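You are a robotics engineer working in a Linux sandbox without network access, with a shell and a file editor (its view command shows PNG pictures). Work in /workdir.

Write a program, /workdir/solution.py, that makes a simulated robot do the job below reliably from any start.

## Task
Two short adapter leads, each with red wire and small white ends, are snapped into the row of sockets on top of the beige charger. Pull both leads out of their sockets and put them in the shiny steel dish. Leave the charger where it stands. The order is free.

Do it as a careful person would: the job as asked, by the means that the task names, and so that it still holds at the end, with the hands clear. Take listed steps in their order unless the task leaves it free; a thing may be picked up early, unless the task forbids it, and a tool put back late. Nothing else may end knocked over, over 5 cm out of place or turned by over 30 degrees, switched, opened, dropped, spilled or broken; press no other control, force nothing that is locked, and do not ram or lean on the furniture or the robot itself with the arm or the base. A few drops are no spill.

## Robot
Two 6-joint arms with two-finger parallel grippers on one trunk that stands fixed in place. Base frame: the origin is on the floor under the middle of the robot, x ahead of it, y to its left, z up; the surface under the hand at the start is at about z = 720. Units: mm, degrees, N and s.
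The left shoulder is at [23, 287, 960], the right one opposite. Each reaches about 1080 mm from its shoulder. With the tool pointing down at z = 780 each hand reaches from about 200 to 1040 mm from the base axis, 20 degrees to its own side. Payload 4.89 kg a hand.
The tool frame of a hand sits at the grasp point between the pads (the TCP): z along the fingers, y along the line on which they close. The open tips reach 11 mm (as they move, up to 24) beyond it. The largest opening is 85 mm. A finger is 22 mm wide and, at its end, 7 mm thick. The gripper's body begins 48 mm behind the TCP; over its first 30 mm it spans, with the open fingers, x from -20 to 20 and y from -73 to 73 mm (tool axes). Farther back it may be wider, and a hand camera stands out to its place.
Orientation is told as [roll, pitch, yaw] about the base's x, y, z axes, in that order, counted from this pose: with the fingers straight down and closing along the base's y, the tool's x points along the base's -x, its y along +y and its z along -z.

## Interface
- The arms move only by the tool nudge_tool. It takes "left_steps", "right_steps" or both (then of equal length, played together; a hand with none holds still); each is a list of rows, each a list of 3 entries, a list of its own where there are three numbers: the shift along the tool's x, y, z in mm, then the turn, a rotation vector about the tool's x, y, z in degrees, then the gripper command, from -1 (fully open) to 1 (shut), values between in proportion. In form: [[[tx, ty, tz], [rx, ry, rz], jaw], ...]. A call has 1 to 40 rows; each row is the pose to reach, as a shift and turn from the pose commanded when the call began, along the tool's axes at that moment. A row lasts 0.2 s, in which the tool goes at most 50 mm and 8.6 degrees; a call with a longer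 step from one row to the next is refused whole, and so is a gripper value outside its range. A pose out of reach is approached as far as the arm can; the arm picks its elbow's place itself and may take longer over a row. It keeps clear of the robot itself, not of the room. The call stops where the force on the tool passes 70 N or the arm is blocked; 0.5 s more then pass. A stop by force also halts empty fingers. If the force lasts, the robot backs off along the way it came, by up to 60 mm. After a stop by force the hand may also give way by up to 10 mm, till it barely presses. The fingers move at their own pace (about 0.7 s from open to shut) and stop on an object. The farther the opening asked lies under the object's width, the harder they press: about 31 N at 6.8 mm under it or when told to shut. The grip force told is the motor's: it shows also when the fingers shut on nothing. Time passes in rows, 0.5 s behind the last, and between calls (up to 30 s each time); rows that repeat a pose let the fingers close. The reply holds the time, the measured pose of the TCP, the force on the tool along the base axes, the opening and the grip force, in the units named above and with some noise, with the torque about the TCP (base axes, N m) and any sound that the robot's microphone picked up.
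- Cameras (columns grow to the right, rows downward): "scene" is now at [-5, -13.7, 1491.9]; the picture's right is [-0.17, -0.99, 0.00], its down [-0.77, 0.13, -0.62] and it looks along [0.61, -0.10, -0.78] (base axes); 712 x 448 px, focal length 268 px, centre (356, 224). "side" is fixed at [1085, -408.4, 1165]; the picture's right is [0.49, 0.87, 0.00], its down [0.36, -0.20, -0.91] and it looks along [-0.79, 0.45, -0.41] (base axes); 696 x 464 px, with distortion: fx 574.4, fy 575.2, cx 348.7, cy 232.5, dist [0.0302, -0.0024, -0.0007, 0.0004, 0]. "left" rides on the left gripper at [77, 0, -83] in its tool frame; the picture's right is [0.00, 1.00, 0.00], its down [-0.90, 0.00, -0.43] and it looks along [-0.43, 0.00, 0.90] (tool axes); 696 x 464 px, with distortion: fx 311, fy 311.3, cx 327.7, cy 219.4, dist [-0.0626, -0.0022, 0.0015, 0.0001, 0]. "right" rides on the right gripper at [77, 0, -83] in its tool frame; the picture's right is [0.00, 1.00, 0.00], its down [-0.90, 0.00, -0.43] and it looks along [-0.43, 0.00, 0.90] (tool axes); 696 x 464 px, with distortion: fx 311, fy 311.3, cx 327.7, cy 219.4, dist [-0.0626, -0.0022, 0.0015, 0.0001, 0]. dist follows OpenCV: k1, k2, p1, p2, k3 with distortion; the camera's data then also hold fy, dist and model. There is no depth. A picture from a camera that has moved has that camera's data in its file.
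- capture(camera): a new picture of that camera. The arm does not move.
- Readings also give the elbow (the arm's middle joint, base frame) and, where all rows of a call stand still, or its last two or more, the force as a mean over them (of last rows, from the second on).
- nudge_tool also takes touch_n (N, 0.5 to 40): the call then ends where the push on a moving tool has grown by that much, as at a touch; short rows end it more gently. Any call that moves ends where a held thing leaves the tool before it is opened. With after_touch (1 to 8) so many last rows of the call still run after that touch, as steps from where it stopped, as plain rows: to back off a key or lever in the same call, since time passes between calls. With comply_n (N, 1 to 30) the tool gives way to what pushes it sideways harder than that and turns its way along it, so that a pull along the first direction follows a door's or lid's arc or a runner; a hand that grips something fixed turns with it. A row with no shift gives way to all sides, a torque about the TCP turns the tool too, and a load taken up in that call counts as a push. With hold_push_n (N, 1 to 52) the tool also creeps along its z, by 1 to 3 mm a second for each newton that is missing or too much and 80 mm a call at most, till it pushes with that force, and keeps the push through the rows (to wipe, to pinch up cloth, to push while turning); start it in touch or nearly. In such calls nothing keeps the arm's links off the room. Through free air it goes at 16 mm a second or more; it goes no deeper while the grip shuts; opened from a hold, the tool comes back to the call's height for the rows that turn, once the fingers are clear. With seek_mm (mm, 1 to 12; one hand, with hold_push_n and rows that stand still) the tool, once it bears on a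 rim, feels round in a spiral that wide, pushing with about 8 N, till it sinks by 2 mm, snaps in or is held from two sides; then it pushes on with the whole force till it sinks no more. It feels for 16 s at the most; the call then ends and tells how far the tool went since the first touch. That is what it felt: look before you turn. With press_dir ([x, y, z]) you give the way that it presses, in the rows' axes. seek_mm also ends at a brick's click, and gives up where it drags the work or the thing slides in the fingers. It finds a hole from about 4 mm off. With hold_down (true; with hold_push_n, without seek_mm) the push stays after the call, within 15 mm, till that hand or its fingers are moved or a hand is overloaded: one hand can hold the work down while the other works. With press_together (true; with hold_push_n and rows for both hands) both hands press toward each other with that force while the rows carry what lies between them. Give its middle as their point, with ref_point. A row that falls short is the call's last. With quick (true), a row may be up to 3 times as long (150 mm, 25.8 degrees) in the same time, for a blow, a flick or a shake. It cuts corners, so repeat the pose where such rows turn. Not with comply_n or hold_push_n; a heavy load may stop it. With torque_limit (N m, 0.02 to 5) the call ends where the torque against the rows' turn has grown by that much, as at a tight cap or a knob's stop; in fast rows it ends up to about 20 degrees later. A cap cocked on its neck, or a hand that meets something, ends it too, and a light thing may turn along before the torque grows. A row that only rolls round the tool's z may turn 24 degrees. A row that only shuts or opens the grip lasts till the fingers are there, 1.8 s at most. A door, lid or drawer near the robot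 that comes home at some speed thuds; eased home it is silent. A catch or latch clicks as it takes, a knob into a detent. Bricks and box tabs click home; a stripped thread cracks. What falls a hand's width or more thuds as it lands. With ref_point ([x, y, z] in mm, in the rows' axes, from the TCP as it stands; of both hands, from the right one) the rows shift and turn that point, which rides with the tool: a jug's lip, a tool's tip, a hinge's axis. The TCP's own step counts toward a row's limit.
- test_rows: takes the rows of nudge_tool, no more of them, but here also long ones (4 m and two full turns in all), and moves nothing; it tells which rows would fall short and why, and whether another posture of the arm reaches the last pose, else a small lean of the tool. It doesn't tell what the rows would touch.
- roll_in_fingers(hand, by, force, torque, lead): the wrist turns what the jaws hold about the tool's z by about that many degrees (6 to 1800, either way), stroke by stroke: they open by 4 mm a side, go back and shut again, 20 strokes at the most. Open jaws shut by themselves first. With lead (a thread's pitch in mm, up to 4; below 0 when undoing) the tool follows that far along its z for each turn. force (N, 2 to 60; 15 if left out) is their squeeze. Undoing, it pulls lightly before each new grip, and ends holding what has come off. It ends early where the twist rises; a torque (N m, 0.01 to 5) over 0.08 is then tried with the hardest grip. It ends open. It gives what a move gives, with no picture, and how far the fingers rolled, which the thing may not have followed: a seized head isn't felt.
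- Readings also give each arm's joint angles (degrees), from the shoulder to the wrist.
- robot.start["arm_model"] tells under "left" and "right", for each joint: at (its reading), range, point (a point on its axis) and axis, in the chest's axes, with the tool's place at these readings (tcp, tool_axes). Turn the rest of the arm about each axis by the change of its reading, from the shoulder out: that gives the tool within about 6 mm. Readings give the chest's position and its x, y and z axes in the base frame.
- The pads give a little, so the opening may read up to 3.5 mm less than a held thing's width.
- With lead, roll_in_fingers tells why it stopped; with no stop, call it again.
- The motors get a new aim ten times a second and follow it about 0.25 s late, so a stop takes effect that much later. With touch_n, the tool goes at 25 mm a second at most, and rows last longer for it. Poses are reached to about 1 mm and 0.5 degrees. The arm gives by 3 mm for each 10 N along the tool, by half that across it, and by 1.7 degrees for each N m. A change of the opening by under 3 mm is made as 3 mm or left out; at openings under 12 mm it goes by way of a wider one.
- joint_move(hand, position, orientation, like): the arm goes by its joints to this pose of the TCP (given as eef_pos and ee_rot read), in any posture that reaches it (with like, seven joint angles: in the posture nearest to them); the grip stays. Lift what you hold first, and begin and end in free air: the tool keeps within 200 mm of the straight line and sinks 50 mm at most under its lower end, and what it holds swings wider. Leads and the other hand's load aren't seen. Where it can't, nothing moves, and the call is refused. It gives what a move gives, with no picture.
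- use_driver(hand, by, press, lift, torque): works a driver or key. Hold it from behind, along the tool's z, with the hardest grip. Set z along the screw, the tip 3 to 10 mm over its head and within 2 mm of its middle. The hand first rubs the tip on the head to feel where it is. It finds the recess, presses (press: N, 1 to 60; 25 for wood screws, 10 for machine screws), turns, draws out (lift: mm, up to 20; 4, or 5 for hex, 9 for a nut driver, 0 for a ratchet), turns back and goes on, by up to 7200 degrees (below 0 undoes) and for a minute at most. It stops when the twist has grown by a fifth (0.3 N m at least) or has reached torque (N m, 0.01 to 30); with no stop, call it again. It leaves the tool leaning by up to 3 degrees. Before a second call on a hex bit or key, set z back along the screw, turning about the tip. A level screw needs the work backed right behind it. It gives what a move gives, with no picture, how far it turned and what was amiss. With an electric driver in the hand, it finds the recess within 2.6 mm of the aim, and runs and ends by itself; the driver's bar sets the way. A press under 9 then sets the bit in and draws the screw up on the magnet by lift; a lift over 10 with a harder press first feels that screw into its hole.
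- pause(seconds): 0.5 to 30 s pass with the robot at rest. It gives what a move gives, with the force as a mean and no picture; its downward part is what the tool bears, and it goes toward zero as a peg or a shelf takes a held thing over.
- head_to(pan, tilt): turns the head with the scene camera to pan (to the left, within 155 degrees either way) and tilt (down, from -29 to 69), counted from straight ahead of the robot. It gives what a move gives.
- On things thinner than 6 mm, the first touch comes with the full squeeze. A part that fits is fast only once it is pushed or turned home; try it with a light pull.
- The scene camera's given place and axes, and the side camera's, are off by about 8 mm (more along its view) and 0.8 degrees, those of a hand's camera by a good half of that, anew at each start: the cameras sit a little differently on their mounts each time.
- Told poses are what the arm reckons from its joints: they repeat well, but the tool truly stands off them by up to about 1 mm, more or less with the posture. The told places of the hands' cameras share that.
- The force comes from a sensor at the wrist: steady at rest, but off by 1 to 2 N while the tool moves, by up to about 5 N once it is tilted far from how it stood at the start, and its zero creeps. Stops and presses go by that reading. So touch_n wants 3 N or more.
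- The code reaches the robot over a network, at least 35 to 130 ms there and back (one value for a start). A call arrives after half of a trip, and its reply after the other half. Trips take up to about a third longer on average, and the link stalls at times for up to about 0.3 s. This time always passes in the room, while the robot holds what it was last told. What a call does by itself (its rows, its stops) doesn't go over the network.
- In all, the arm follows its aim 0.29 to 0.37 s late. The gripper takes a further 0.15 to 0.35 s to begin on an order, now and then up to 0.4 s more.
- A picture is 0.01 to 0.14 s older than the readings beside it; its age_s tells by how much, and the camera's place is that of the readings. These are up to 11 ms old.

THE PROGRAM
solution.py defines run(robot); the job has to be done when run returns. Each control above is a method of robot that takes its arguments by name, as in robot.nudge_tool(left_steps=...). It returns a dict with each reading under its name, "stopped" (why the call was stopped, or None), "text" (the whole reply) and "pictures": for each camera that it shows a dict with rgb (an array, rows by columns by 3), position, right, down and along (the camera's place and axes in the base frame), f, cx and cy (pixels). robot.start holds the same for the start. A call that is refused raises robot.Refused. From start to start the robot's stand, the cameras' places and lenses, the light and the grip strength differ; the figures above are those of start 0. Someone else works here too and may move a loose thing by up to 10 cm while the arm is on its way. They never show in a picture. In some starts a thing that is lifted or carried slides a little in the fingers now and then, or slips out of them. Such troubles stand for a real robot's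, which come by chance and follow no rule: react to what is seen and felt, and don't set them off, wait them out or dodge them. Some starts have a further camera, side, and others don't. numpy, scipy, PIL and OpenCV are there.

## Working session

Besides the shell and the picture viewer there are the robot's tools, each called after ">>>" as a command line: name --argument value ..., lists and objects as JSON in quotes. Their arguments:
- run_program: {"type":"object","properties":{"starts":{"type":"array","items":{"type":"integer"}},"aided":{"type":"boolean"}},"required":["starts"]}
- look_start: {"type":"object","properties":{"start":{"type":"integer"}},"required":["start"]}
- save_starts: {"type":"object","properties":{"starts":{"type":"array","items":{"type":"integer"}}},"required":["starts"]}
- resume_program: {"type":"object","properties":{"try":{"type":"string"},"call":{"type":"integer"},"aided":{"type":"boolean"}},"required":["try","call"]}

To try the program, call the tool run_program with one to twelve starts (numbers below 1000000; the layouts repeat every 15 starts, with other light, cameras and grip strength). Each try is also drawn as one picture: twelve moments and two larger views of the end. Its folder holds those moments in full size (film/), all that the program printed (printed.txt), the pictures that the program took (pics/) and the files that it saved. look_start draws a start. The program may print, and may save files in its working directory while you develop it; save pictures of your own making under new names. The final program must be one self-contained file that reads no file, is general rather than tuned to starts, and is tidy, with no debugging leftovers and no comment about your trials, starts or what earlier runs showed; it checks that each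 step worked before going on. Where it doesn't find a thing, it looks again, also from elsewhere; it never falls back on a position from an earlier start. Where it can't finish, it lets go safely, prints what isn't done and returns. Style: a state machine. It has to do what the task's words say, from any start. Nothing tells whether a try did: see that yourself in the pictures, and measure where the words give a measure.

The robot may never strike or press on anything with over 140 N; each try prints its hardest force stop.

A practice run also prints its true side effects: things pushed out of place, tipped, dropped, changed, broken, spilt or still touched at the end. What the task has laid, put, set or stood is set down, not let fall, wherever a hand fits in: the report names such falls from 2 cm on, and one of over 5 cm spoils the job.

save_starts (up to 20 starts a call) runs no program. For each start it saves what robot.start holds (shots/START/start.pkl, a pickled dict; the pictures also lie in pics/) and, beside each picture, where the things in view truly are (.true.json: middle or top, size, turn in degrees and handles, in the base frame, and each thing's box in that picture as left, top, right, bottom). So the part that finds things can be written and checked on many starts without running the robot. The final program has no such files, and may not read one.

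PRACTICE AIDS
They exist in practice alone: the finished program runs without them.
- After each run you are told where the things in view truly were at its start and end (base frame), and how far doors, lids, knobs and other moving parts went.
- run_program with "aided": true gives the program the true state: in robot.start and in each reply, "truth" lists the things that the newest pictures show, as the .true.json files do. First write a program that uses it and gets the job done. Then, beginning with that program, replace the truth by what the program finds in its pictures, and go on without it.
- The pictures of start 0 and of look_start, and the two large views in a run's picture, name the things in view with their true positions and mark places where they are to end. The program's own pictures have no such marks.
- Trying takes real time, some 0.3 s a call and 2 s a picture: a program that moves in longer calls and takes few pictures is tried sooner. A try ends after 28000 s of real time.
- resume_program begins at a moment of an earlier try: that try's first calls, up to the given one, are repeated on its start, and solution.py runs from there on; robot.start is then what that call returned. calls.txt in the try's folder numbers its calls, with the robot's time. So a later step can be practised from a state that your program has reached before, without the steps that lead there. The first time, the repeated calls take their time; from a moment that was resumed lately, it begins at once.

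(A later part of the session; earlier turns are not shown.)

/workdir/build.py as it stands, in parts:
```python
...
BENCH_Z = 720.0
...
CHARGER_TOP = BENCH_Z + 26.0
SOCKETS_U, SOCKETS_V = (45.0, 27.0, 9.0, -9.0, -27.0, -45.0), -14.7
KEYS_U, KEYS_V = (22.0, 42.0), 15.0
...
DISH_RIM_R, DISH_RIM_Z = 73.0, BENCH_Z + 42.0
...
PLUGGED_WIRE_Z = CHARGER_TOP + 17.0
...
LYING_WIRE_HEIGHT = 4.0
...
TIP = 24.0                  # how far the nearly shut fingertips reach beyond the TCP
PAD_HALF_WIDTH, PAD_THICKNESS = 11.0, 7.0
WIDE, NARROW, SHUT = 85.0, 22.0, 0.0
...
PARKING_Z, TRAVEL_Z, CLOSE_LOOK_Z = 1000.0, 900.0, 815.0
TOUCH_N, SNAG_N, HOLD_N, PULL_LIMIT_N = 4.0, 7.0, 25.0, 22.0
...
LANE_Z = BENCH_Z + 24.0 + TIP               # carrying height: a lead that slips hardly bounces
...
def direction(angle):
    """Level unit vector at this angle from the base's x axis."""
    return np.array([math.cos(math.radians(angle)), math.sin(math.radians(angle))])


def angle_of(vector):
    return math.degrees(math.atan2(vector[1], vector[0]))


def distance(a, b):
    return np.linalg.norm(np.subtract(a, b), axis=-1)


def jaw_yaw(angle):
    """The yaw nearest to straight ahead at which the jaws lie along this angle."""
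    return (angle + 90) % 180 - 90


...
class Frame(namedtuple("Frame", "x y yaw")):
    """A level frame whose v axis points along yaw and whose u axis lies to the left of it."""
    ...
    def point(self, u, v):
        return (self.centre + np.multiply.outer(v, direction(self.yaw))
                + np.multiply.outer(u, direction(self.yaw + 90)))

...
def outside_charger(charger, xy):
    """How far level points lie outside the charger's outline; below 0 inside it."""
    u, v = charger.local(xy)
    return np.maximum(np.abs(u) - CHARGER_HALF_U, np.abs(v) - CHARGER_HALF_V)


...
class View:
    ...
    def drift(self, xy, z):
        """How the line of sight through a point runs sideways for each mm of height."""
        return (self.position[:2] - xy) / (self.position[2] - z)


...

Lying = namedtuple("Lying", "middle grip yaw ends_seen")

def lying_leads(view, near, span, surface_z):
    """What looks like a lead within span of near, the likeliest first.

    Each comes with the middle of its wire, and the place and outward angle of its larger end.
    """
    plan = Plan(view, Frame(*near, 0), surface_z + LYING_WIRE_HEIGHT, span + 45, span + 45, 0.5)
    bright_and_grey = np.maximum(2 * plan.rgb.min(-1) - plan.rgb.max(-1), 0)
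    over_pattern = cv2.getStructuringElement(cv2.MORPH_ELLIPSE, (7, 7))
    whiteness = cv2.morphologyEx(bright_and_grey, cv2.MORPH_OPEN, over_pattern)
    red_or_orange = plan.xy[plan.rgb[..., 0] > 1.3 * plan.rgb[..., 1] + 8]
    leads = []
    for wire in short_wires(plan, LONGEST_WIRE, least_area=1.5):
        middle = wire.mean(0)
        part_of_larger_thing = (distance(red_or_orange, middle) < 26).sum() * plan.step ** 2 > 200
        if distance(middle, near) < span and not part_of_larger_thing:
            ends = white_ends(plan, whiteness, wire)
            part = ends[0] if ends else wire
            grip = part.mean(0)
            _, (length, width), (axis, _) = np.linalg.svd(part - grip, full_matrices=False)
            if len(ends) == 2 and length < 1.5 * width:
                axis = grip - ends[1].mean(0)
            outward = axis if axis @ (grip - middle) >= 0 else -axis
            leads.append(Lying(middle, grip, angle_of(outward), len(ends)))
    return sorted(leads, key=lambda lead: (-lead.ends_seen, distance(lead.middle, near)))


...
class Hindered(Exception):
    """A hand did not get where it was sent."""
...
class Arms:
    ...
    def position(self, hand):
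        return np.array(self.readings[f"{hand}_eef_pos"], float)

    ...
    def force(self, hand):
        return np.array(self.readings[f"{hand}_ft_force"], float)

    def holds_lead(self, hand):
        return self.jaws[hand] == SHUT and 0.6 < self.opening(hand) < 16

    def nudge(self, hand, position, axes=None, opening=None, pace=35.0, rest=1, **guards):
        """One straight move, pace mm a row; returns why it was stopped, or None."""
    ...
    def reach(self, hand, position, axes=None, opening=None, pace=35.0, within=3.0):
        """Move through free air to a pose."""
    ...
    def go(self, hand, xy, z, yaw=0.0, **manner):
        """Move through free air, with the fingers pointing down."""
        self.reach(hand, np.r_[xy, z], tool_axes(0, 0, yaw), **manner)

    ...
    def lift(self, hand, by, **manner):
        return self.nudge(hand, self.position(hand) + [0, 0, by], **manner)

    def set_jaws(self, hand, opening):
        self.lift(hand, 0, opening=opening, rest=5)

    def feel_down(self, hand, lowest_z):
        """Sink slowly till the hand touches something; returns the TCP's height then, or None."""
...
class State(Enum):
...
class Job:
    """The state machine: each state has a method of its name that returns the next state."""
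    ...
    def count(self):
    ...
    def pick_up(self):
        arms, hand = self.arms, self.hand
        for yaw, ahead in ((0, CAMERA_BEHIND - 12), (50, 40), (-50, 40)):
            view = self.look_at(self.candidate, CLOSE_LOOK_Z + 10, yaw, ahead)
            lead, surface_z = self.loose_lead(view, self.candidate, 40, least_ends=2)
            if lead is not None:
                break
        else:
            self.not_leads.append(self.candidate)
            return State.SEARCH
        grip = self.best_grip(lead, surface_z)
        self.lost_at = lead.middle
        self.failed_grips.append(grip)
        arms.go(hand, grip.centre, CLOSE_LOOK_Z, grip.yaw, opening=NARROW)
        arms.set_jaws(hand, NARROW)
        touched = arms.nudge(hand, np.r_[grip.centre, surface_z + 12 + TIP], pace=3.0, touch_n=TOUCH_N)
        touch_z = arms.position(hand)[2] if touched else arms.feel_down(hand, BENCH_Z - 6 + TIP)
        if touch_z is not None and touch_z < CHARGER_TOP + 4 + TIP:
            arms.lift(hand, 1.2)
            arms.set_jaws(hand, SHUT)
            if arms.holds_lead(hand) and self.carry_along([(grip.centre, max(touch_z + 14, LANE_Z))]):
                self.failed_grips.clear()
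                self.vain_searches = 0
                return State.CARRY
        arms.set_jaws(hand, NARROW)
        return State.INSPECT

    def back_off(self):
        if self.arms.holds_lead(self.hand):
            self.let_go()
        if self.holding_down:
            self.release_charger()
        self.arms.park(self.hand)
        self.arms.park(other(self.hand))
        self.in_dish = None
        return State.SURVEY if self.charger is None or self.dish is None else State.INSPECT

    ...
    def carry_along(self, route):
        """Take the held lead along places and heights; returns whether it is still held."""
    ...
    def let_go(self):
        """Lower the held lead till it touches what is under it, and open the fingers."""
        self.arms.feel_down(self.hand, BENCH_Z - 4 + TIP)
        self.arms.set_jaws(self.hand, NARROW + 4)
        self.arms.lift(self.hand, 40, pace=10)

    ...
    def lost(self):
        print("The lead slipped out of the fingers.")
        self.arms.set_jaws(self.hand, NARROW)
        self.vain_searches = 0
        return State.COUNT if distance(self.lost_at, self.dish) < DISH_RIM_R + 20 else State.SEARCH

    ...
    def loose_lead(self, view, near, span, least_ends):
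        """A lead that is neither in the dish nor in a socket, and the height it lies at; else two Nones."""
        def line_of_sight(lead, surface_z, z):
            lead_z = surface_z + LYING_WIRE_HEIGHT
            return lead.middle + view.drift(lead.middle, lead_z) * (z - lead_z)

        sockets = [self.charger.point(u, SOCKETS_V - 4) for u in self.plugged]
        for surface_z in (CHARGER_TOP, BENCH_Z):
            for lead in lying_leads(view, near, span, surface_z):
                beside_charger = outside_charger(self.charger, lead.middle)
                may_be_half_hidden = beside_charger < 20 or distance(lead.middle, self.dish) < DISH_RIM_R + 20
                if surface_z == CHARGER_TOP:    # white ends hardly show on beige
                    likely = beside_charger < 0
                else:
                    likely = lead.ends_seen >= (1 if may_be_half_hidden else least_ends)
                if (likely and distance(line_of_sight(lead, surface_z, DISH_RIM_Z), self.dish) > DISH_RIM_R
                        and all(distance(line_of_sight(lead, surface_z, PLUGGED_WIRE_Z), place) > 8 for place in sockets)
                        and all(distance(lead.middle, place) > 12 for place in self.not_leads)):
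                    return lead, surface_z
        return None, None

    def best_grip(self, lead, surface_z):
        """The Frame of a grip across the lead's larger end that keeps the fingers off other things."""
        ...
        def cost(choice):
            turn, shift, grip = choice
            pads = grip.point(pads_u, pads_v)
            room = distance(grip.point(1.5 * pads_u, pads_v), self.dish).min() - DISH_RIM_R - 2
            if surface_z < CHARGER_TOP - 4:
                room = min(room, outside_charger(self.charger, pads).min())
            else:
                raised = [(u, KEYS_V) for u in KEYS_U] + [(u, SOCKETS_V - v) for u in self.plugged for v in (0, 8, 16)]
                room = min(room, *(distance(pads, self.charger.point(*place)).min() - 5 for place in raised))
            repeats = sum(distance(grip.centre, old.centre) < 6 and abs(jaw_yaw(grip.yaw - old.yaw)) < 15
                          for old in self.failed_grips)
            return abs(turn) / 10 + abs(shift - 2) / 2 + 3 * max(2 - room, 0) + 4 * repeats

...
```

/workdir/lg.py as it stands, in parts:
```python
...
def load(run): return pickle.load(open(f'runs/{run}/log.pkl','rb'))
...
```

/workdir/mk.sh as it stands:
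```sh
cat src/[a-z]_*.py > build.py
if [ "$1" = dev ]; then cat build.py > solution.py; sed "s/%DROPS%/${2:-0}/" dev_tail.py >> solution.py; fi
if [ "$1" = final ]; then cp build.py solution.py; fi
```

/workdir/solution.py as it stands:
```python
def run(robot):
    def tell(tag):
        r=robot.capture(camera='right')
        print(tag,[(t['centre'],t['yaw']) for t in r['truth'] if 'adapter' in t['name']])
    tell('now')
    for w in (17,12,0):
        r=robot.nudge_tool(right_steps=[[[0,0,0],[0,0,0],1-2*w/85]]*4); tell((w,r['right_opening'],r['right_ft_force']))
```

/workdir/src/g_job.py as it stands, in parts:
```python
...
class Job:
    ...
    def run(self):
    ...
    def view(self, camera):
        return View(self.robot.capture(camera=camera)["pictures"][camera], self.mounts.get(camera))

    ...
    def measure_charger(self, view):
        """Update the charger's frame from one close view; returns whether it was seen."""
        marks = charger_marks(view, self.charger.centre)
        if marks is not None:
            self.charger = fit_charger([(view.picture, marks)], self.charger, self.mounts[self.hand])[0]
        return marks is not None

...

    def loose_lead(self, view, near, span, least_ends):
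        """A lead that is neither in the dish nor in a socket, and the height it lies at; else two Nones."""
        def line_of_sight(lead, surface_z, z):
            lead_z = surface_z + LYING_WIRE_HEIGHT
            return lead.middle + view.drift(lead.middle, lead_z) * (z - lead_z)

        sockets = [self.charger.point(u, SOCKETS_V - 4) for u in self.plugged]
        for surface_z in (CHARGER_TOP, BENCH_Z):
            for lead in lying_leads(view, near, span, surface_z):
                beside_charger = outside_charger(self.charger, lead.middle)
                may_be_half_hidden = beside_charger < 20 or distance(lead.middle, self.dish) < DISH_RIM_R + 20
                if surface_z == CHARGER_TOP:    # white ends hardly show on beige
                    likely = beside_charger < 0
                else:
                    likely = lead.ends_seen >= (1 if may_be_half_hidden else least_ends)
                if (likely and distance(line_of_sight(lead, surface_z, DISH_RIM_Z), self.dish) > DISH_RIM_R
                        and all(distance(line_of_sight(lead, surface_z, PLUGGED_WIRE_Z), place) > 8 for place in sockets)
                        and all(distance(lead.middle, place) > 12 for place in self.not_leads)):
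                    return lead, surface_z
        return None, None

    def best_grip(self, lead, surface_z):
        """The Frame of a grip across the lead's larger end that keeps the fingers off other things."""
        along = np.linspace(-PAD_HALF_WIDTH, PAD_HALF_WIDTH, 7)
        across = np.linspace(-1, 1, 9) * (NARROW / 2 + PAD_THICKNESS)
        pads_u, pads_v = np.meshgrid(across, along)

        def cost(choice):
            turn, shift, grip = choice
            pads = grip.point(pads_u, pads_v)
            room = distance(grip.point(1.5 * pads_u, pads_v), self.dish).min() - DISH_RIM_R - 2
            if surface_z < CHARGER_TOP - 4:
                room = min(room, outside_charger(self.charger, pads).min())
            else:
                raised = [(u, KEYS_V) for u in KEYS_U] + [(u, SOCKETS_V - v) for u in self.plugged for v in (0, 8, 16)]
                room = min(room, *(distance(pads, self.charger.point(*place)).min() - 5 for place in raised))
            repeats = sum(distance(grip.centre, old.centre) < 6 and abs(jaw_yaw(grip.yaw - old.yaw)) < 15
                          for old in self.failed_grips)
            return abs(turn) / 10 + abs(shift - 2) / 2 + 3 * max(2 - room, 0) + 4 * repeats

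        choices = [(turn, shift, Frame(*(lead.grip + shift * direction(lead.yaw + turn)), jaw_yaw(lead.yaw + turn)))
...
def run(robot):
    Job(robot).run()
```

>>> resume_program --try "014_start10" --call 188 --aided true

```text
start 10: the program ran to its end; ended at 371 s after 7 calls; force stops 0; side effects: none; picture: runs/016_start10/film.png
truly, at the start (base frame, mm): red adapter lead middle [446.0, 89.0, 758.0], turned -90.0 degrees; steel parts dish middle [605.0, -185.0, 741.0], turned -90.0 degrees; red adapter lead middle [446.0, 147.0, 756.0], turned -90.0 degrees; orange battery lead middle [681.0, 256.0, 728.0]; orange flight battery middle [601.0, 248.0, 733.0], turned 1.0 degrees; purple battery lead middle [681.0, 183.0, 728.0]; green battery lead middle [674.0, 316.0, 728.0]; purple flight battery middle [601.0, 182.0, 733.0], turned -4.0 degrees; green flight battery middle [601.0, 312.0, 733.0], turned -2.0 degrees; hex key middle [600.0, -330.0, 722.0], turned 0.0 degrees; orange battery plug middle [744.0, 251.0, 724.0], turned -102.0 degrees; green battery plug middle [737.0, 308.0, 724.0], turned -105.0 degrees; purple battery plug middle [743.0, 172.0, 724.0], turned -107.0 degrees; kitchen scale tare button middle [581.0, -51.0, 739.0], slid to -0.0 (shut 0.0, open 2.0); blue flight battery middle [601.0, 378.0, 733.0], turned 3.0 degrees; blue battery lead middle [673.0, 388.0, 728.0]
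truly, at the end (base frame, mm): red adapter lead middle [450.0, -198.0, 723.0], turned 163.0 degrees; steel parts dish middle [605.0, -185.0, 741.0], turned -90.0 degrees; red adapter lead middle [580.0, -143.0, 737.0], turned -144.0 degrees; kitchen scale tare button middle [581.0, -51.0, 739.0], slid to -0.0 (shut 0.0, open 2.0); six-port charger power inlet middle [470.0, 42.0, 732.0], slid to -0.0 (shut 0.0, open 0.0); hex key middle [600.0, -330.0, 722.0], turned 0.0 degrees; kitchen scale middle [670.0, 0.0, 729.0], turned -93.0 degrees; beige six-port charger middle [470.0, 100.0, 733.0], turned -90.0 degrees; grey wash bowl middle [763.0, -235.0, 747.0], turned -90.0 degrees; cross screwdriver middle [655.0, -430.0, 735.0], turned -92.0 degrees; sponge middle [585.0, 500.0, 736.0]; blue flight battery middle [601.0, 378.0, 733.0], turned 3.0 degrees; pliers middle [567.0, -482.0, 728.0], turned -85.0 degrees; mug middle [585.0, 610.0, 767.0], turned 30.0 degrees; green flight battery middle [601.0, 312.0, 733.0], turned -2.0 degrees; lid middle [585.0, 730.0, 930.0], turned -90.0 degrees
truly, parts that move: kitchen scale tare button slides from 0 (shut) to 2 (open) mm: -0 at the start, -0 to -0 on the way, -0 at the end; six-port charger power inlet slides from 0 (shut) to 0 (open) mm: -0 at the start, -0 to -0 on the way, -0 at the end
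now [([450.0, -198.0, 723.0], 163.0), ([580.0, -143.0, 737.0], -144.0)]
(17, 17.7, [-0.3, -0.1, 0.1]) [([450.0, -198.0, 723.0], 163.0), ([580.0, -143.0, 737.0], -144.0)]
(12, 12.3, [-0.5, 0.0, 0.0]) [([450.0, -198.0, 723.0], 163.0), ([580.0, -143.0, 737.0], -144.0)]
(0, 0.0, [-0.4, 0.0, -0.2]) [([450.0, -198.0, 723.0], 163.0), ([580.0, -143.0, 737.0], -144.0)]
```

```bash
cd /workdir && python - <<'EOF'
def sub(path, old, new):
    s=open(path).read(); assert s.count(old)==1,(path,old[:60],s.count(old)); open(path,'w').write(s.replace(old,new))
e='src/e_leads.py'
sub(e,'"middle grip yaw ends_seen"','"middle grip yaw ends"')
sub(e,'''    Each comes with the middle of its wire, and the place and outward angle of its larger end.
''','''    Each comes with the middle of its wire, the place and outward angle of the part to grip,
    and the middles of the white ends that show.
''')
sub(e,'angle_of(outward), len(ends)))','angle_of(outward), [end.mean(0) for end in ends]))')
sub(e,'(-lead.ends_seen,','(-len(lead.ends),')
g='src/g_job.py'
sub(g,'lead.ends_seen >=','len(lead.ends) >=')
s=open(g).read()
i=s.index('        grip = self.best_grip(lead, surface_z)'); j=s.index('    def back_off(self):')
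s=s[:i]+'''        grip = self.best_grip(lead, surface_z)
        self.lost_at = lead.middle
        arms.go(hand, grip.centre, CLOSE_LOOK_Z, grip.yaw, opening=NARROW)
        arms.set_jaws(hand, NARROW)
        touched = arms.nudge(hand, np.r_[grip.centre, surface_z + 12 + TIP], pace=3.0, touch_n=TOUCH_N)
        touch_z = arms.position(hand)[2] if touched else arms.feel_down(hand, BENCH_Z - 6 + TIP)
        if touch_z is not None and touch_z < CHARGER_TOP + 4 + TIP:
            arms.lift(hand, 1.2)
            arms.set_jaws(hand, SHUT)
        if not arms.holds_lead(hand):
            print("The fingers missed the lead.")
            self.failed_grips.append(grip)
            arms.set_jaws(hand, NARROW)
            return State.INSPECT
        self.failed_grips.clear()
        return State.CARRY if self.carry_along([(grip.centre, max(touch_z + 14, LANE_Z))]) else self.lost()

'''+s[j:]
open(g,'w').write(s)
sub(g,'''            repeats = sum(''','''            room = min([room] + [distance(pads, plug).min() - 2 for plug in lead.ends[1:]])
            repeats = sum(''')
EOF
sh mk.sh; sed -n '/def best_grip/,$p' build.py; sed -n '/def lost/,/def search_yaw/p' build.py; python -m pyflakes build.py 2>&1 | head; awk 'length>110' build.py
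```

```text
    def best_grip(self, lead, surface_z):
        """The Frame of a grip across the lead's larger end that keeps the fingers off other things."""
        along = np.linspace(-PAD_HALF_WIDTH, PAD_HALF_WIDTH, 7)
        across = np.linspace(-1, 1, 9) * (NARROW / 2 + PAD_THICKNESS)
        pads_u, pads_v = np.meshgrid(across, along)

        def cost(choice):
            turn, shift, grip = choice
            pads = grip.point(pads_u, pads_v)
            room = distance(grip.point(1.5 * pads_u, pads_v), self.dish).min() - DISH_RIM_R - 2
            if surface_z < CHARGER_TOP - 4:
                room = min(room, outside_charger(self.charger, pads).min())
            else:
                raised = [(u, KEYS_V) for u in KEYS_U] + [(u, SOCKETS_V - v) for u in self.plugged for v in (0, 8, 16)]
                room = min(room, *(distance(pads, self.charger.point(*place)).min() - 5 for place in raised))
            room = min([room] + [distance(pads, plug).min() - 2 for plug in lead.ends[1:]])
            repeats = sum(distance(grip.centre, old.centre) < 6 and abs(jaw_yaw(grip.yaw - old.yaw)) < 15
                          for old in self.failed_grips)
            return abs(turn) / 10 + abs(shift - 2) / 2 + 3 * max(2 - room, 0) + 4 * repeats

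        choices = [(turn, shift, Frame(*(lead.grip + shift * direction(lead.yaw + turn)), jaw_yaw(lead.yaw + turn)))
                   for turn in range(-90, 90, 10) for shift in range(-12, 13, 2)]
        return min(choices, key=cost)[2]


def run(robot):
    Job(robot).run()
    def lost(self):
        print("The lead slipped out of the fingers.")
        self.arms.set_jaws(self.hand, NARROW)
        self.vain_searches = 0
        return State.COUNT if distance(self.lost_at, self.dish) < DISH_RIM_R + 20 else State.SEARCH

    def search_yaw(self):
python3.13: No module named pyflakes
                if self.measure_charger(view) and z == CLOSE_LOOK_Z and distance(was_at, self.charger.centre) < 15:
        for target, pace, limit in ((raised, 1.0, PULL_LIMIT_N), (np.r_[off_the_top, raised[2]], 5.0, SNAG_N)):
            if stopped or distance(arms.position(hand), target) > 5 or np.linalg.norm(arms.force(hand)) > SNAG_N:
                        and all(distance(line_of_sight(lead, surface_z, PLUGGED_WIRE_Z), place) > 8 for place in sockets)
                raised = [(u, KEYS_V) for u in KEYS_U] + [(u, SOCKETS_V - v) for u in self.plugged for v in (0, 8, 16)]
        choices = [(turn, shift, Frame(*(lead.grip + shift * direction(lead.yaw + turn)), jaw_yaw(lead.yaw + turn)))
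```

```bash
cd /workdir && python - <<'EOF'
def sub(path, old, new):
    s=open(path).read(); assert s.count(old)==1,(path,old[:60],s.count(old)); open(path,'w').write(s.replace(old,new))
g='src/g_job.py'
sub(g,'''        self.failed_grips.clear()
        return State.CARRY if self.carry_along([(grip.centre, max(touch_z + 14, LANE_Z))]) else self.lost()
''','''        self.failed_grips.clear()
        self.vain_searches = 0
        return State.CARRY if self.carry_along([(grip.centre, max(touch_z + 14, LANE_Z))]) else self.lost()
''')
sub(g,'''                if self.measure_charger(view) and z == CLOSE_LOOK_Z and distance(was_at, self.charger.centre) < 15:
''','''                in_place = self.measure_charger(view) and distance(was_at, self.charger.centre) < 15
                if in_place and z == CLOSE_LOOK_Z:
''')
sub(g,'''        for target, pace, limit in ((raised, 1.0, PULL_LIMIT_N), (np.r_[off_the_top, raised[2]], 5.0, SNAG_N)):
''','''        moves = (raised, 1.0, PULL_LIMIT_N), (np.r_[off_the_top, raised[2]], 5.0, SNAG_N)
        for target, pace, limit in moves:
''')
sub(g,'''            if stopped or distance(arms.position(hand), target) > 5 or np.linalg.norm(arms.force(hand)) > SNAG_N:
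''','''            snagged = distance(arms.position(hand), target) > 5 or np.linalg.norm(arms.force(hand)) > SNAG_N
            if stopped or snagged:
''')
s=open(g).read()
i=s.index('    def loose_lead('); j=s.index('def run(robot):')
s=s[:i]+'''    def loose_lead(self, view, near, span, least_ends):
        """A lead that is neither in the dish nor in a socket, and the height it lies at; else two Nones."""
        for surface_z in (CHARGER_TOP, BENCH_Z):
            for lead in lying_leads(view, near, span, surface_z):
                beside_charger = outside_charger(self.charger, lead.middle)
                half_hidden = beside_charger < 20 or distance(lead.middle, self.dish) < DISH_RIM_R + 20
                if surface_z == CHARGER_TOP:    # white ends hardly show on beige
                    likely = beside_charger < 0
                else:
                    likely = len(lead.ends) >= (1 if half_hidden else least_ends)
                if likely and not self.accounted_for(view, lead.middle, surface_z + LYING_WIRE_HEIGHT):
                    return lead, surface_z
        return None, None

    def accounted_for(self, view, xy, z):
        """Whether the line of sight to a point meets the dish, a plugged lead or a thing ruled out."""
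        def sight_at(height):
            return xy + view.drift(xy, z) * (height - z)

        plugged_wires = [self.charger.point(u, SOCKETS_V - 4) for u in self.plugged]
        return (distance(sight_at(DISH_RIM_Z), self.dish) < DISH_RIM_R
                or any(distance(sight_at(PLUGGED_WIRE_Z), place) < 8 for place in plugged_wires)
                or any(distance(xy, place) < 12 for place in self.not_leads))

    def best_grip(self, lead, surface_z):
        """The Frame of a grip across the lead's larger end that keeps the fingers off other things."""
        along = np.linspace(-PAD_HALF_WIDTH, PAD_HALF_WIDTH, 7)
        across = np.linspace(-1, 1, 9) * (NARROW / 2 + PAD_THICKNESS)
        pads_u, pads_v = np.meshgrid(across, along)
        raised = [self.charger.point(u, KEYS_V) for u in KEYS_U]
        raised += [self.charger.point(u, SOCKETS_V - v) for u in self.plugged for v in (0, 8, 16)]

        def grip_of(turn, shift):
            return Frame(*(lead.grip + shift * direction(lead.yaw + turn)), jaw_yaw(lead.yaw + turn))

        def cost(turn, shift):
            grip = grip_of(turn, shift)
            pads = grip.point(pads_u, pads_v)
            gaps = [distance(grip.point(1.5 * pads_u, pads_v), self.dish).min() - DISH_RIM_R - 2]
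            gaps += [distance(pads, place).min() - 5 for place in raised]
            gaps += [distance(pads, small_end).min() - 2 for small_end in lead.ends[1:]]
            if surface_z == BENCH_Z:
                gaps.append(outside_charger(self.charger, pads).min())
            repeats = sum(distance(grip.centre, old.centre) < 6 and abs(jaw_yaw(grip.yaw - old.yaw)) < 15
                          for old in self.failed_grips)
            return abs(turn) / 10 + abs(shift - 2) / 2 + 3 * max(2 - min(gaps), 0) + 4 * repeats

        choices = [(turn, shift) for turn in range(-90, 90, 10) for shift in range(-12, 13, 2)]
        return grip_of(*min(choices, key=lambda choice: cost(*choice)))


'''+s[j:]
open(g,'w').write(s)
EOF
sh mk.sh final; awk 'length>112' solution.py; python - <<'EOF'
import re,ast
s=open('/workdir/solution.py').read()
t=ast.parse(s)
names=[n.id for n in ast.walk(t) if isinstance(n,ast.Name) and isinstance(n.ctx,ast.Store) and n.id.isupper()]+[n.name for n in ast.walk(t) if isinstance(n,(ast.FunctionDef,ast.ClassDef))]
print([n for n in set(names) if len(re.findall(r'\b'+n+r'\b',s))<2])
EOF
```

```text
['straddle', 'inspect', 'pull', 'carry', 'survey', 'set_down', 'pick_up']
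```

>>> run_program --starts '[20,21,22,23]'

```text
start 20: the program ran to its end; ended at 211 s after 108 calls; force stops 0; side effects: none; picture: runs/017_start20/film.png
truly, at the start (base frame, mm): red adapter lead middle [446.0, 89.0, 758.0], turned -90.0 degrees; steel parts dish middle [605.0, -185.0, 741.0], turned -90.0 degrees; red adapter lead middle [446.0, 147.0, 756.0], turned -90.0 degrees; battery box catch middle [777.0, -465.0, 799.0], turned to 0.0 degrees (shut 0.0, open 90.0); grey wash bowl middle [763.0, -235.0, 747.0], turned -90.0 degrees; orange flight battery middle [601.0, 248.0, 733.0], turned 1.0 degrees; green flight battery middle [601.0, 312.0, 733.0], turned -2.0 degrees; hex key middle [600.0, -330.0, 722.0], turned 0.0 degrees; cross screwdriver middle [655.0, -430.0, 735.0], turned -92.0 degrees; green battery lead middle [674.0, 316.0, 728.0]; orange battery lead middle [681.0, 256.0, 728.0]; nut driver middle [700.0, -435.0, 735.0], turned -87.0 degrees; battery box lid middle [858.0, -467.0, 792.0], turned to -0.0 degrees (shut 0.0, open 105.0); purple flight battery middle [601.0, 182.0, 733.0], turned -4.0 degrees; blue flight battery middle [601.0, 378.0, 733.0], turned 3.0 degrees; purple battery lead middle [681.0, 183.0, 728.0]
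truly, at the end (base frame, mm): red adapter lead middle [605.0, -214.0, 737.0], turned -180.0 degrees; steel parts dish middle [605.0, -185.0, 741.0], turned -90.0 degrees; red adapter lead middle [605.0, -159.0, 737.0], turned -5.0 degrees; pliers middle [567.0, -482.0, 728.0], turned -85.0 degrees; sponge middle [585.0, 500.0, 736.0]; blue flight battery middle [601.0, 378.0, 733.0], turned 3.0 degrees; mug middle [585.0, 610.0, 767.0], turned 30.0 degrees; green flight battery middle [601.0, 312.0, 733.0], turned -2.0 degrees; cross screwdriver middle [655.0, -430.0, 735.0], turned -92.0 degrees; orange flight battery middle [601.0, 248.0, 733.0], turned 1.0 degrees; hex key middle [600.0, -330.0, 722.0], turned 0.0 degrees; blue battery lead middle [673.0, 388.0, 728.0]; nut driver middle [700.0, -435.0, 735.0], turned -87.0 degrees; green battery lead middle [674.0, 316.0, 728.0]; battery box catch middle [777.0, -465.0, 799.0], turned to 0.0 degrees (shut 0.0, open 90.0); six-port charger charge key middle [485.0, 142.0, 746.0], slid to -0.0 (shut 0.0, open 2.0)
truly, parts that move: battery box catch turns from 0 (shut) to 90 (open) degrees: 0 at the start, 0 to 0 on the way, 0 at the end; battery box lid turns from 0 (shut) to 105 (open) degrees: -0 at the start, -0 to -0 on the way, -0 at the end; six-port charger store key slides from 0 (shut) to 2 (open) mm: -0 at the start, -0 to -0 on the way, -0 at the end; six-port charger charge key slides from 0 (shut) to 2 (open) mm: -0 at the start, -0 to -0 on the way, -0 at the end; six-port charger port two slides from 0 (shut) to 0 (open) mm: -0 at the start, -0 to -0 on the way, -0 at the end; six-port charger port three slides from 0 (shut) to 0 (open) mm: -0 at the start, -0 to -0 on the way, -0 at the end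; six-port charger port one slides from 0 (shut) to 0 (open) mm: -0 at the start, -0 to -0 on the way, -0 at the end; six-port charger port four slides from 0 (shut) to 0 (open) mm: -0 at the start, -0 to -0 on the way, -0 at the end
0 in the dish, 2 still plugged in.
1 in the dish, 1 still plugged in.
2 in the dish, 0 still plugged in.
Both leads lie in the steel dish.

start 21: the program ran to its end; ended at 322 s after 168 calls; force stops 0; side effects: none; picture: runs/017_start21/film.png
truly, at the start (base frame, mm): red adapter lead middle [396.0, 39.0, 758.0], turned -90.0 degrees; steel parts dish middle [555.0, -235.0, 741.0], turned -90.0 degrees; red adapter lead middle [396.0, 97.0, 756.0], turned -90.0 degrees; orange flight battery middle [551.0, 198.0, 733.0], turned 1.0 degrees; green flight battery middle [551.0, 262.0, 733.0], turned -2.0 degrees; purple flight battery middle [551.0, 132.0, 733.0], turned -4.0 degrees; orange battery lead middle [631.0, 206.0, 728.0]; green battery lead middle [624.0, 266.0, 728.0]; purple battery lead middle [631.0, 133.0, 728.0]; blue flight battery middle [551.0, 328.0, 733.0], turned 3.0 degrees; battery box catch middle [727.0, -515.0, 799.0], turned to 0.0 degrees (shut 0.0, open 90.0); orange battery plug middle [694.0, 201.0, 724.0], turned -102.0 degrees; green battery plug middle [687.0, 258.0, 724.0], turned -105.0 degrees; blue battery lead middle [623.0, 338.0, 728.0]; grey wash bowl middle [713.0, -285.0, 747.0], turned -90.0 degrees; six-port charger charge key middle [435.0, 92.0, 746.0], slid to -0.0 (shut 0.0, open 2.0)
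truly, at the end (base frame, mm): red adapter lead middle [549.0, -264.0, 738.0], turned -163.0 degrees; steel parts dish middle [555.0, -235.0, 741.0], turned -90.0 degrees; red adapter lead middle [561.0, -216.0, 737.0], turned -32.0 degrees; pliers middle [517.0, -532.0, 728.0], turned -85.0 degrees; lid middle [535.0, 680.0, 930.0], turned -90.0 degrees; sponge middle [535.0, 450.0, 736.0]; mug middle [535.0, 560.0, 767.0], turned 30.0 degrees; blue flight battery middle [551.0, 328.0, 733.0], turned 3.0 degrees; cross screwdriver middle [605.0, -480.0, 735.0], turned -92.0 degrees; hex key middle [550.0, -380.0, 722.0], turned 0.0 degrees; water bottle middle [535.0, 680.0, 826.0], turned -90.0 degrees; green flight battery middle [551.0, 262.0, 733.0], turned -2.0 degrees; nut driver middle [650.0, -485.0, 735.0], turned -87.0 degrees; battery box catch middle [727.0, -515.0, 799.0], turned to 0.0 degrees (shut 0.0, open 90.0); blue battery lead middle [623.0, 338.0, 728.0]; power supply plug middle [662.0, 391.0, 724.0], turned -164.0 degrees
truly, parts that move: battery box catch turns from 0 (shut) to 90 (open) degrees: 0 at the start, 0 to 0 on the way, 0 at the end; six-port charger charge key slides from 0 (shut) to 2 (open) mm: -0 at the start, -0 to -0 on the way, -0 at the end; six-port charger store key slides from 0 (shut) to 2 (open) mm: -0 at the start, -0 to -0 on the way, -0 at the end; six-port charger port three slides from 0 (shut) to 0 (open) mm: -0 at the start, -0 to -0 on the way, -0 at the end; six-port charger port two slides from 0 (shut) to 0 (open) mm: -0 at the start, -0 to -0 on the way, -0 at the end; six-port charger port five slides from 0 (shut) to 0 (open) mm: -0 at the start, -0 to -0 on the way, -0 at the end; six-port charger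 port six slides from 0 (shut) to 0 (open) mm: -0 at the start, -0 to -0 on the way, -0 at the end; six-port charger power inlet slides from 0 (shut) to 0 (open) mm: -0 at the start, -0 to -0 on the way, -0 at the end
0 in the dish, 2 still plugged in.
The lead slipped out of the fingers.
1 in the dish, 1 still plugged in.
The lead slipped out of the fingers.
The lead slipped out of the fingers.
The fingers missed the lead.
2 in the dish, 0 still plugged in.
Both leads lie in the steel dish.

start 22: the program ran to its end; ended at 200 s after 107 calls; force stops 0; side effects: none; picture: runs/017_start22/film.png
truly, at the start (base frame, mm): red adapter lead middle [446.0, 139.0, 758.0], turned -90.0 degrees; steel parts dish middle [605.0, -135.0, 741.0], turned -90.0 degrees; red adapter lead middle [446.0, 197.0, 756.0], turned -90.0 degrees; kitchen scale tare button middle [581.0, -1.0, 739.0], slid to -0.0 (shut 0.0, open 2.0); hex key middle [600.0, -280.0, 722.0], turned 0.0 degrees; grey wash bowl middle [763.0, -185.0, 747.0], turned -90.0 degrees; green battery lead middle [674.0, 366.0, 728.0]; orange battery lead middle [681.0, 306.0, 728.0]; green flight battery middle [601.0, 362.0, 733.0], turned -2.0 degrees; orange flight battery middle [601.0, 298.0, 733.0], turned 1.0 degrees; green battery plug middle [737.0, 358.0, 724.0], turned -105.0 degrees; blue battery lead middle [673.0, 438.0, 728.0]; orange battery plug middle [744.0, 301.0, 724.0], turned -102.0 degrees; blue flight battery middle [601.0, 428.0, 733.0], turned 3.0 degrees; purple battery lead middle [681.0, 233.0, 728.0]; purple flight battery middle [601.0, 232.0, 733.0], turned -4.0 degrees
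truly, at the end (base frame, mm): red adapter lead middle [604.0, -163.0, 737.0], turned -179.0 degrees; steel parts dish middle [605.0, -135.0, 741.0], turned -90.0 degrees; red adapter lead middle [604.0, -109.0, 737.0], turned -5.0 degrees; pliers middle [567.0, -432.0, 728.0], turned -85.0 degrees; blue flight battery middle [601.0, 428.0, 733.0], turned 3.0 degrees; green flight battery middle [601.0, 362.0, 733.0], turned -2.0 degrees; sponge middle [585.0, 550.0, 736.0]; orange flight battery middle [601.0, 298.0, 733.0], turned 1.0 degrees; mug middle [585.0, 660.0, 767.0], turned 30.0 degrees; blue battery lead middle [673.0, 438.0, 728.0]; purple flight battery middle [601.0, 232.0, 733.0], turned -4.0 degrees; blue lens cloth middle [558.0, -852.0, 881.0], its own corners [[457.0, -772.0, 882.0], [476.0, -948.0, 881.0], [653.0, -930.0, 882.0], [634.0, -754.0, 881.0]], 100% lying open; cross screwdriver middle [655.0, -380.0, 735.0], turned -92.0 degrees; green battery lead middle [674.0, 366.0, 728.0]; nut driver middle [700.0, -385.0, 735.0], turned -87.0 degrees; beige six-port charger middle [470.0, 150.0, 733.0], turned -90.0 degrees
truly, parts that move: kitchen scale tare button slides from 0 (shut) to 2 (open) mm: -0 at the start, -0 to -0 on the way, -0 at the end; six-port charger port three slides from 0 (shut) to 0 (open) mm: -0 at the start, -0 to -0 on the way, -0 at the end; six-port charger port five slides from 0 (shut) to 0 (open) mm: -0 at the start, -0 to -0 on the way, -0 at the end; six-port charger port two slides from 0 (shut) to 0 (open) mm: -0 at the start, -0 to -0 on the way, -0 at the end; six-port charger port six slides from 0 (shut) to 0 (open) mm: -0 at the start, -0 to -0 on the way, -0 at the end; six-port charger power inlet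 slides from 0 (shut) to 0 (open) mm: -0 at the start, -0 to -0 on the way, -0 at the end; six-port charger store key slides from 0 (shut) to 2 (open) mm: -0 at the start, -0 to -0 on the way, -0 at the end; six-port charger charge key slides from 0 (shut) to 2 (open) mm: -0 at the start, -0 to -0 on the way, -0 at the end
0 in the dish, 2 still plugged in.
1 in the dish, 1 still plugged in.
2 in the dish, 0 still plugged in.
Both leads lie in the steel dish.

start 23: the program ran to its end; ended at 207 s after 106 calls; force stops 0; side effects: none; picture: runs/017_start23/film.png
truly, at the start (base frame, mm): red adapter lead middle [446.0, 89.0, 758.0], turned -90.0 degrees; steel parts dish middle [605.0, -185.0, 741.0], turned -90.0 degrees; red adapter lead middle [446.0, 147.0, 756.0], turned -90.0 degrees; orange flight battery middle [601.0, 248.0, 733.0], turned 1.0 degrees; orange battery lead middle [681.0, 256.0, 728.0]; purple flight battery middle [601.0, 182.0, 733.0], turned -4.0 degrees; purple battery lead middle [681.0, 183.0, 728.0]; green flight battery middle [601.0, 312.0, 733.0], turned -2.0 degrees; green battery lead middle [674.0, 316.0, 728.0]; orange battery plug middle [744.0, 251.0, 724.0], turned -102.0 degrees; green battery plug middle [737.0, 308.0, 724.0], turned -105.0 degrees; purple battery plug middle [743.0, 172.0, 724.0], turned -107.0 degrees; blue flight battery middle [601.0, 378.0, 733.0], turned 3.0 degrees; blue battery lead middle [673.0, 388.0, 728.0]; grey wash bowl middle [763.0, -235.0, 747.0], turned -90.0 degrees; six-port charger charge key middle [485.0, 142.0, 746.0], slid to -0.0 (shut 0.0, open 2.0)
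truly, at the end (base frame, mm): red adapter lead middle [604.0, -214.0, 737.0], turned -177.0 degrees; steel parts dish middle [605.0, -185.0, 741.0], turned -90.0 degrees; red adapter lead middle [606.0, -158.0, 737.0], turned -5.0 degrees; pliers middle [567.0, -482.0, 728.0], turned -85.0 degrees; sponge middle [585.0, 500.0, 736.0]; blue flight battery middle [601.0, 378.0, 733.0], turned 3.0 degrees; mug middle [585.0, 610.0, 767.0], turned 30.0 degrees; green flight battery middle [601.0, 312.0, 733.0], turned -2.0 degrees; lid middle [585.0, 730.0, 930.0], turned -90.0 degrees; cross screwdriver middle [655.0, -430.0, 735.0], turned -92.0 degrees; orange flight battery middle [601.0, 248.0, 733.0], turned 1.0 degrees; hex key middle [600.0, -330.0, 722.0], turned 0.0 degrees; blue battery lead middle [673.0, 388.0, 728.0]; nut driver middle [700.0, -435.0, 735.0], turned -87.0 degrees; green battery lead middle [674.0, 316.0, 728.0]; six-port charger charge key middle [485.0, 142.0, 746.0], slid to -0.0 (shut 0.0, open 2.0)
truly, parts that move: six-port charger charge key slides from 0 (shut) to 2 (open) mm: -0 at the start, -0 to -0 on the way, -0 at the end; six-port charger store key slides from 0 (shut) to 2 (open) mm: -0 at the start, -0 to -0 on the way, -0 at the end; six-port charger port three slides from 0 (shut) to 0 (open) mm: -0 at the start, -0 to -0 on the way, -0 at the end; six-port charger port two slides from 0 (shut) to 0 (open) mm: -0 at the start, -0 to -0 on the way, -0 at the end; six-port charger port five slides from 0 (shut) to 0 (open) mm: -0 at the start, -0 to -0 on the way, -0 at the end; six-port charger port six slides from 0 (shut) to 0 (open) mm: -0 at the start, -0 to -0 on the way, -0 at the end; six-port charger power inlet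 slides from 0 (shut) to 0 (open) mm: -0 at the start, -0 to -0 on the way, -0 at the end; kitchen scale tare button slides from 0 (shut) to 2 (open) mm: -0 at the start, -0 to -0 on the way, -0 at the end
0 in the dish, 2 still plugged in.
1 in the dish, 1 still plugged in.
2 in the dish, 0 still plugged in.
Both leads lie in the steel dish.
```

View /workdir/runs/017_start21/film.png

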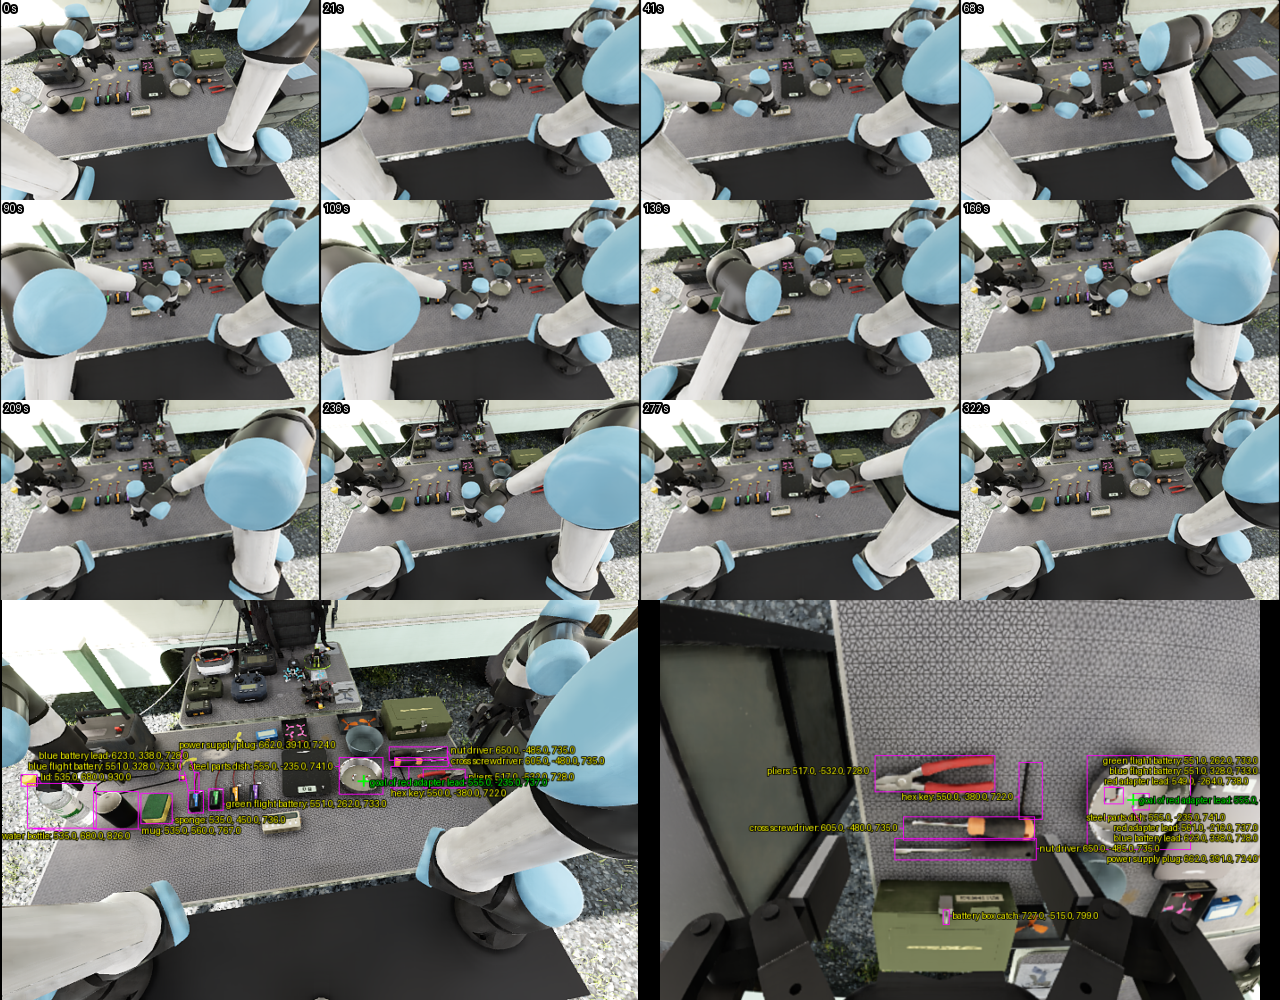

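```bash
cd /workdir && cp solution.py v/final_v1.py; ls runs/017_start21/pics | grep png | tr '\n' ' '
```

```text
000_left.png 000_right.png 000_scene.png 000_side.png 001_scene.png 005_left.png 007_left.png 010_left.png 012_left.png 015_left.png 020_left.png 022_left.png 027_left.png 029_left.png 033_left.png 057_scene.png 064_left.png 067_left.png 077_scene.png 082_left.png 092_left.png 097_right.png 099_right.png 102_right.png 104_right.png 106_right.png 108_right.png 112_right.png 134_scene.png 139_right.png 141_right.png 151_scene.png 156_right.png 158_right.png 171_right.png 174_right.png 177_right.png 186_scene.png 190_right.png 199_right.png 
```

```bash
cd /workdir && python - <<'EOF' > v/keys.txt
import pickle
print({str(pickle.load(open(f'shots/{s}/start.pkl','rb'))['left_eef_pos']):s for s in range(20)})
EOF
cat > scen.py <<'EOF'
_orig_init=Job.__init__
def _init(job,spy):
    _orig_init(job,spy)
    ks={k:v for k,v in KEYS.items()}
    me=min(ks,key=lambda k:distance(eval(k),spy.start['left_eef_pos'])); sc=SCEN[ks[me]]; print('SCENARIO',ks[me],sc)
    def hook(name,times,f):
        o=getattr(job,name); n=[0]
        def g(*a,**k):
            n[0]+=1
            if n[0] in times:
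                r=f(n[0])
                if r is not None: return r
            return o(*a,**k)
        setattr(job,name,g)
    def put(xy,yaw=0):
        a,h=job.arms,job.hand; p=a.position(h)
        a.reach(h,np.r_[p[:2],815]); a.go(h,xy,815,yaw); job.let_go(); job.lost_at=np.array(xy)+[-25,20]; return job.lost()
    def boom(n): raise Hindered('test')
    if 'blind' in sc:
        oc=spy.capture
        def cap(camera):
            r=oc(camera)
            if camera=='scene': r['pictures']['scene']['rgb']=np.full_like(r['pictures']['scene']['rgb'],90)
            return r
        spy.capture=cap
    if 'belief' in sc:
        def offc(n): job.charger=Frame(job.charger.x+60,job.charger.y-70,job.charger.yaw+10)
        def offd(n): job.dish=job.dish+([-70,60] if n==1 else [-60,-70])
        hook('straddle',[1,3],offc); hook('set_down',[1],offd); hook('carry',[2],lambda n:offd(2)); hook('count',[3],offd)
    if 'top' in sc:
        hook('carry',[1],lambda n:put(job.charger.point(-30,5),60)); hook('carry',[3],lambda n:put(job.charger.point(20,-12),80))
    if 'beside' in sc:
        hook('carry',[1],lambda n:put(job.charger.point(0,-52),-90+5)); hook('carry',[3],lambda n:put(job.dish+[-100,0],0))
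    if 'far' in sc:
        hook('carry',[1],lambda n:put(job.charger.point(-150,165),0)); hook('carry',[3],lambda n:put(job.charger.point(90,60),0))
    if 'hinder' in sc:
        hook('pull',[1],boom); hook('carry',[1],boom); hook('set_down',[2],boom)
Job.__init__=_init
EOF
cat > mks.sh <<'EOF'
sh mk.sh dev 0; echo "KEYS=$(cat v/keys.txt)" >> solution.py; echo "SCEN=$1" >> solution.py; cat scen.py >> solution.py
EOF
sh mks.sh "{12:'blind',13:'belief',14:'top',15:'beside',16:'hinder',17:'far'}"; python -c "import solution"
```

```text
(no output)
```

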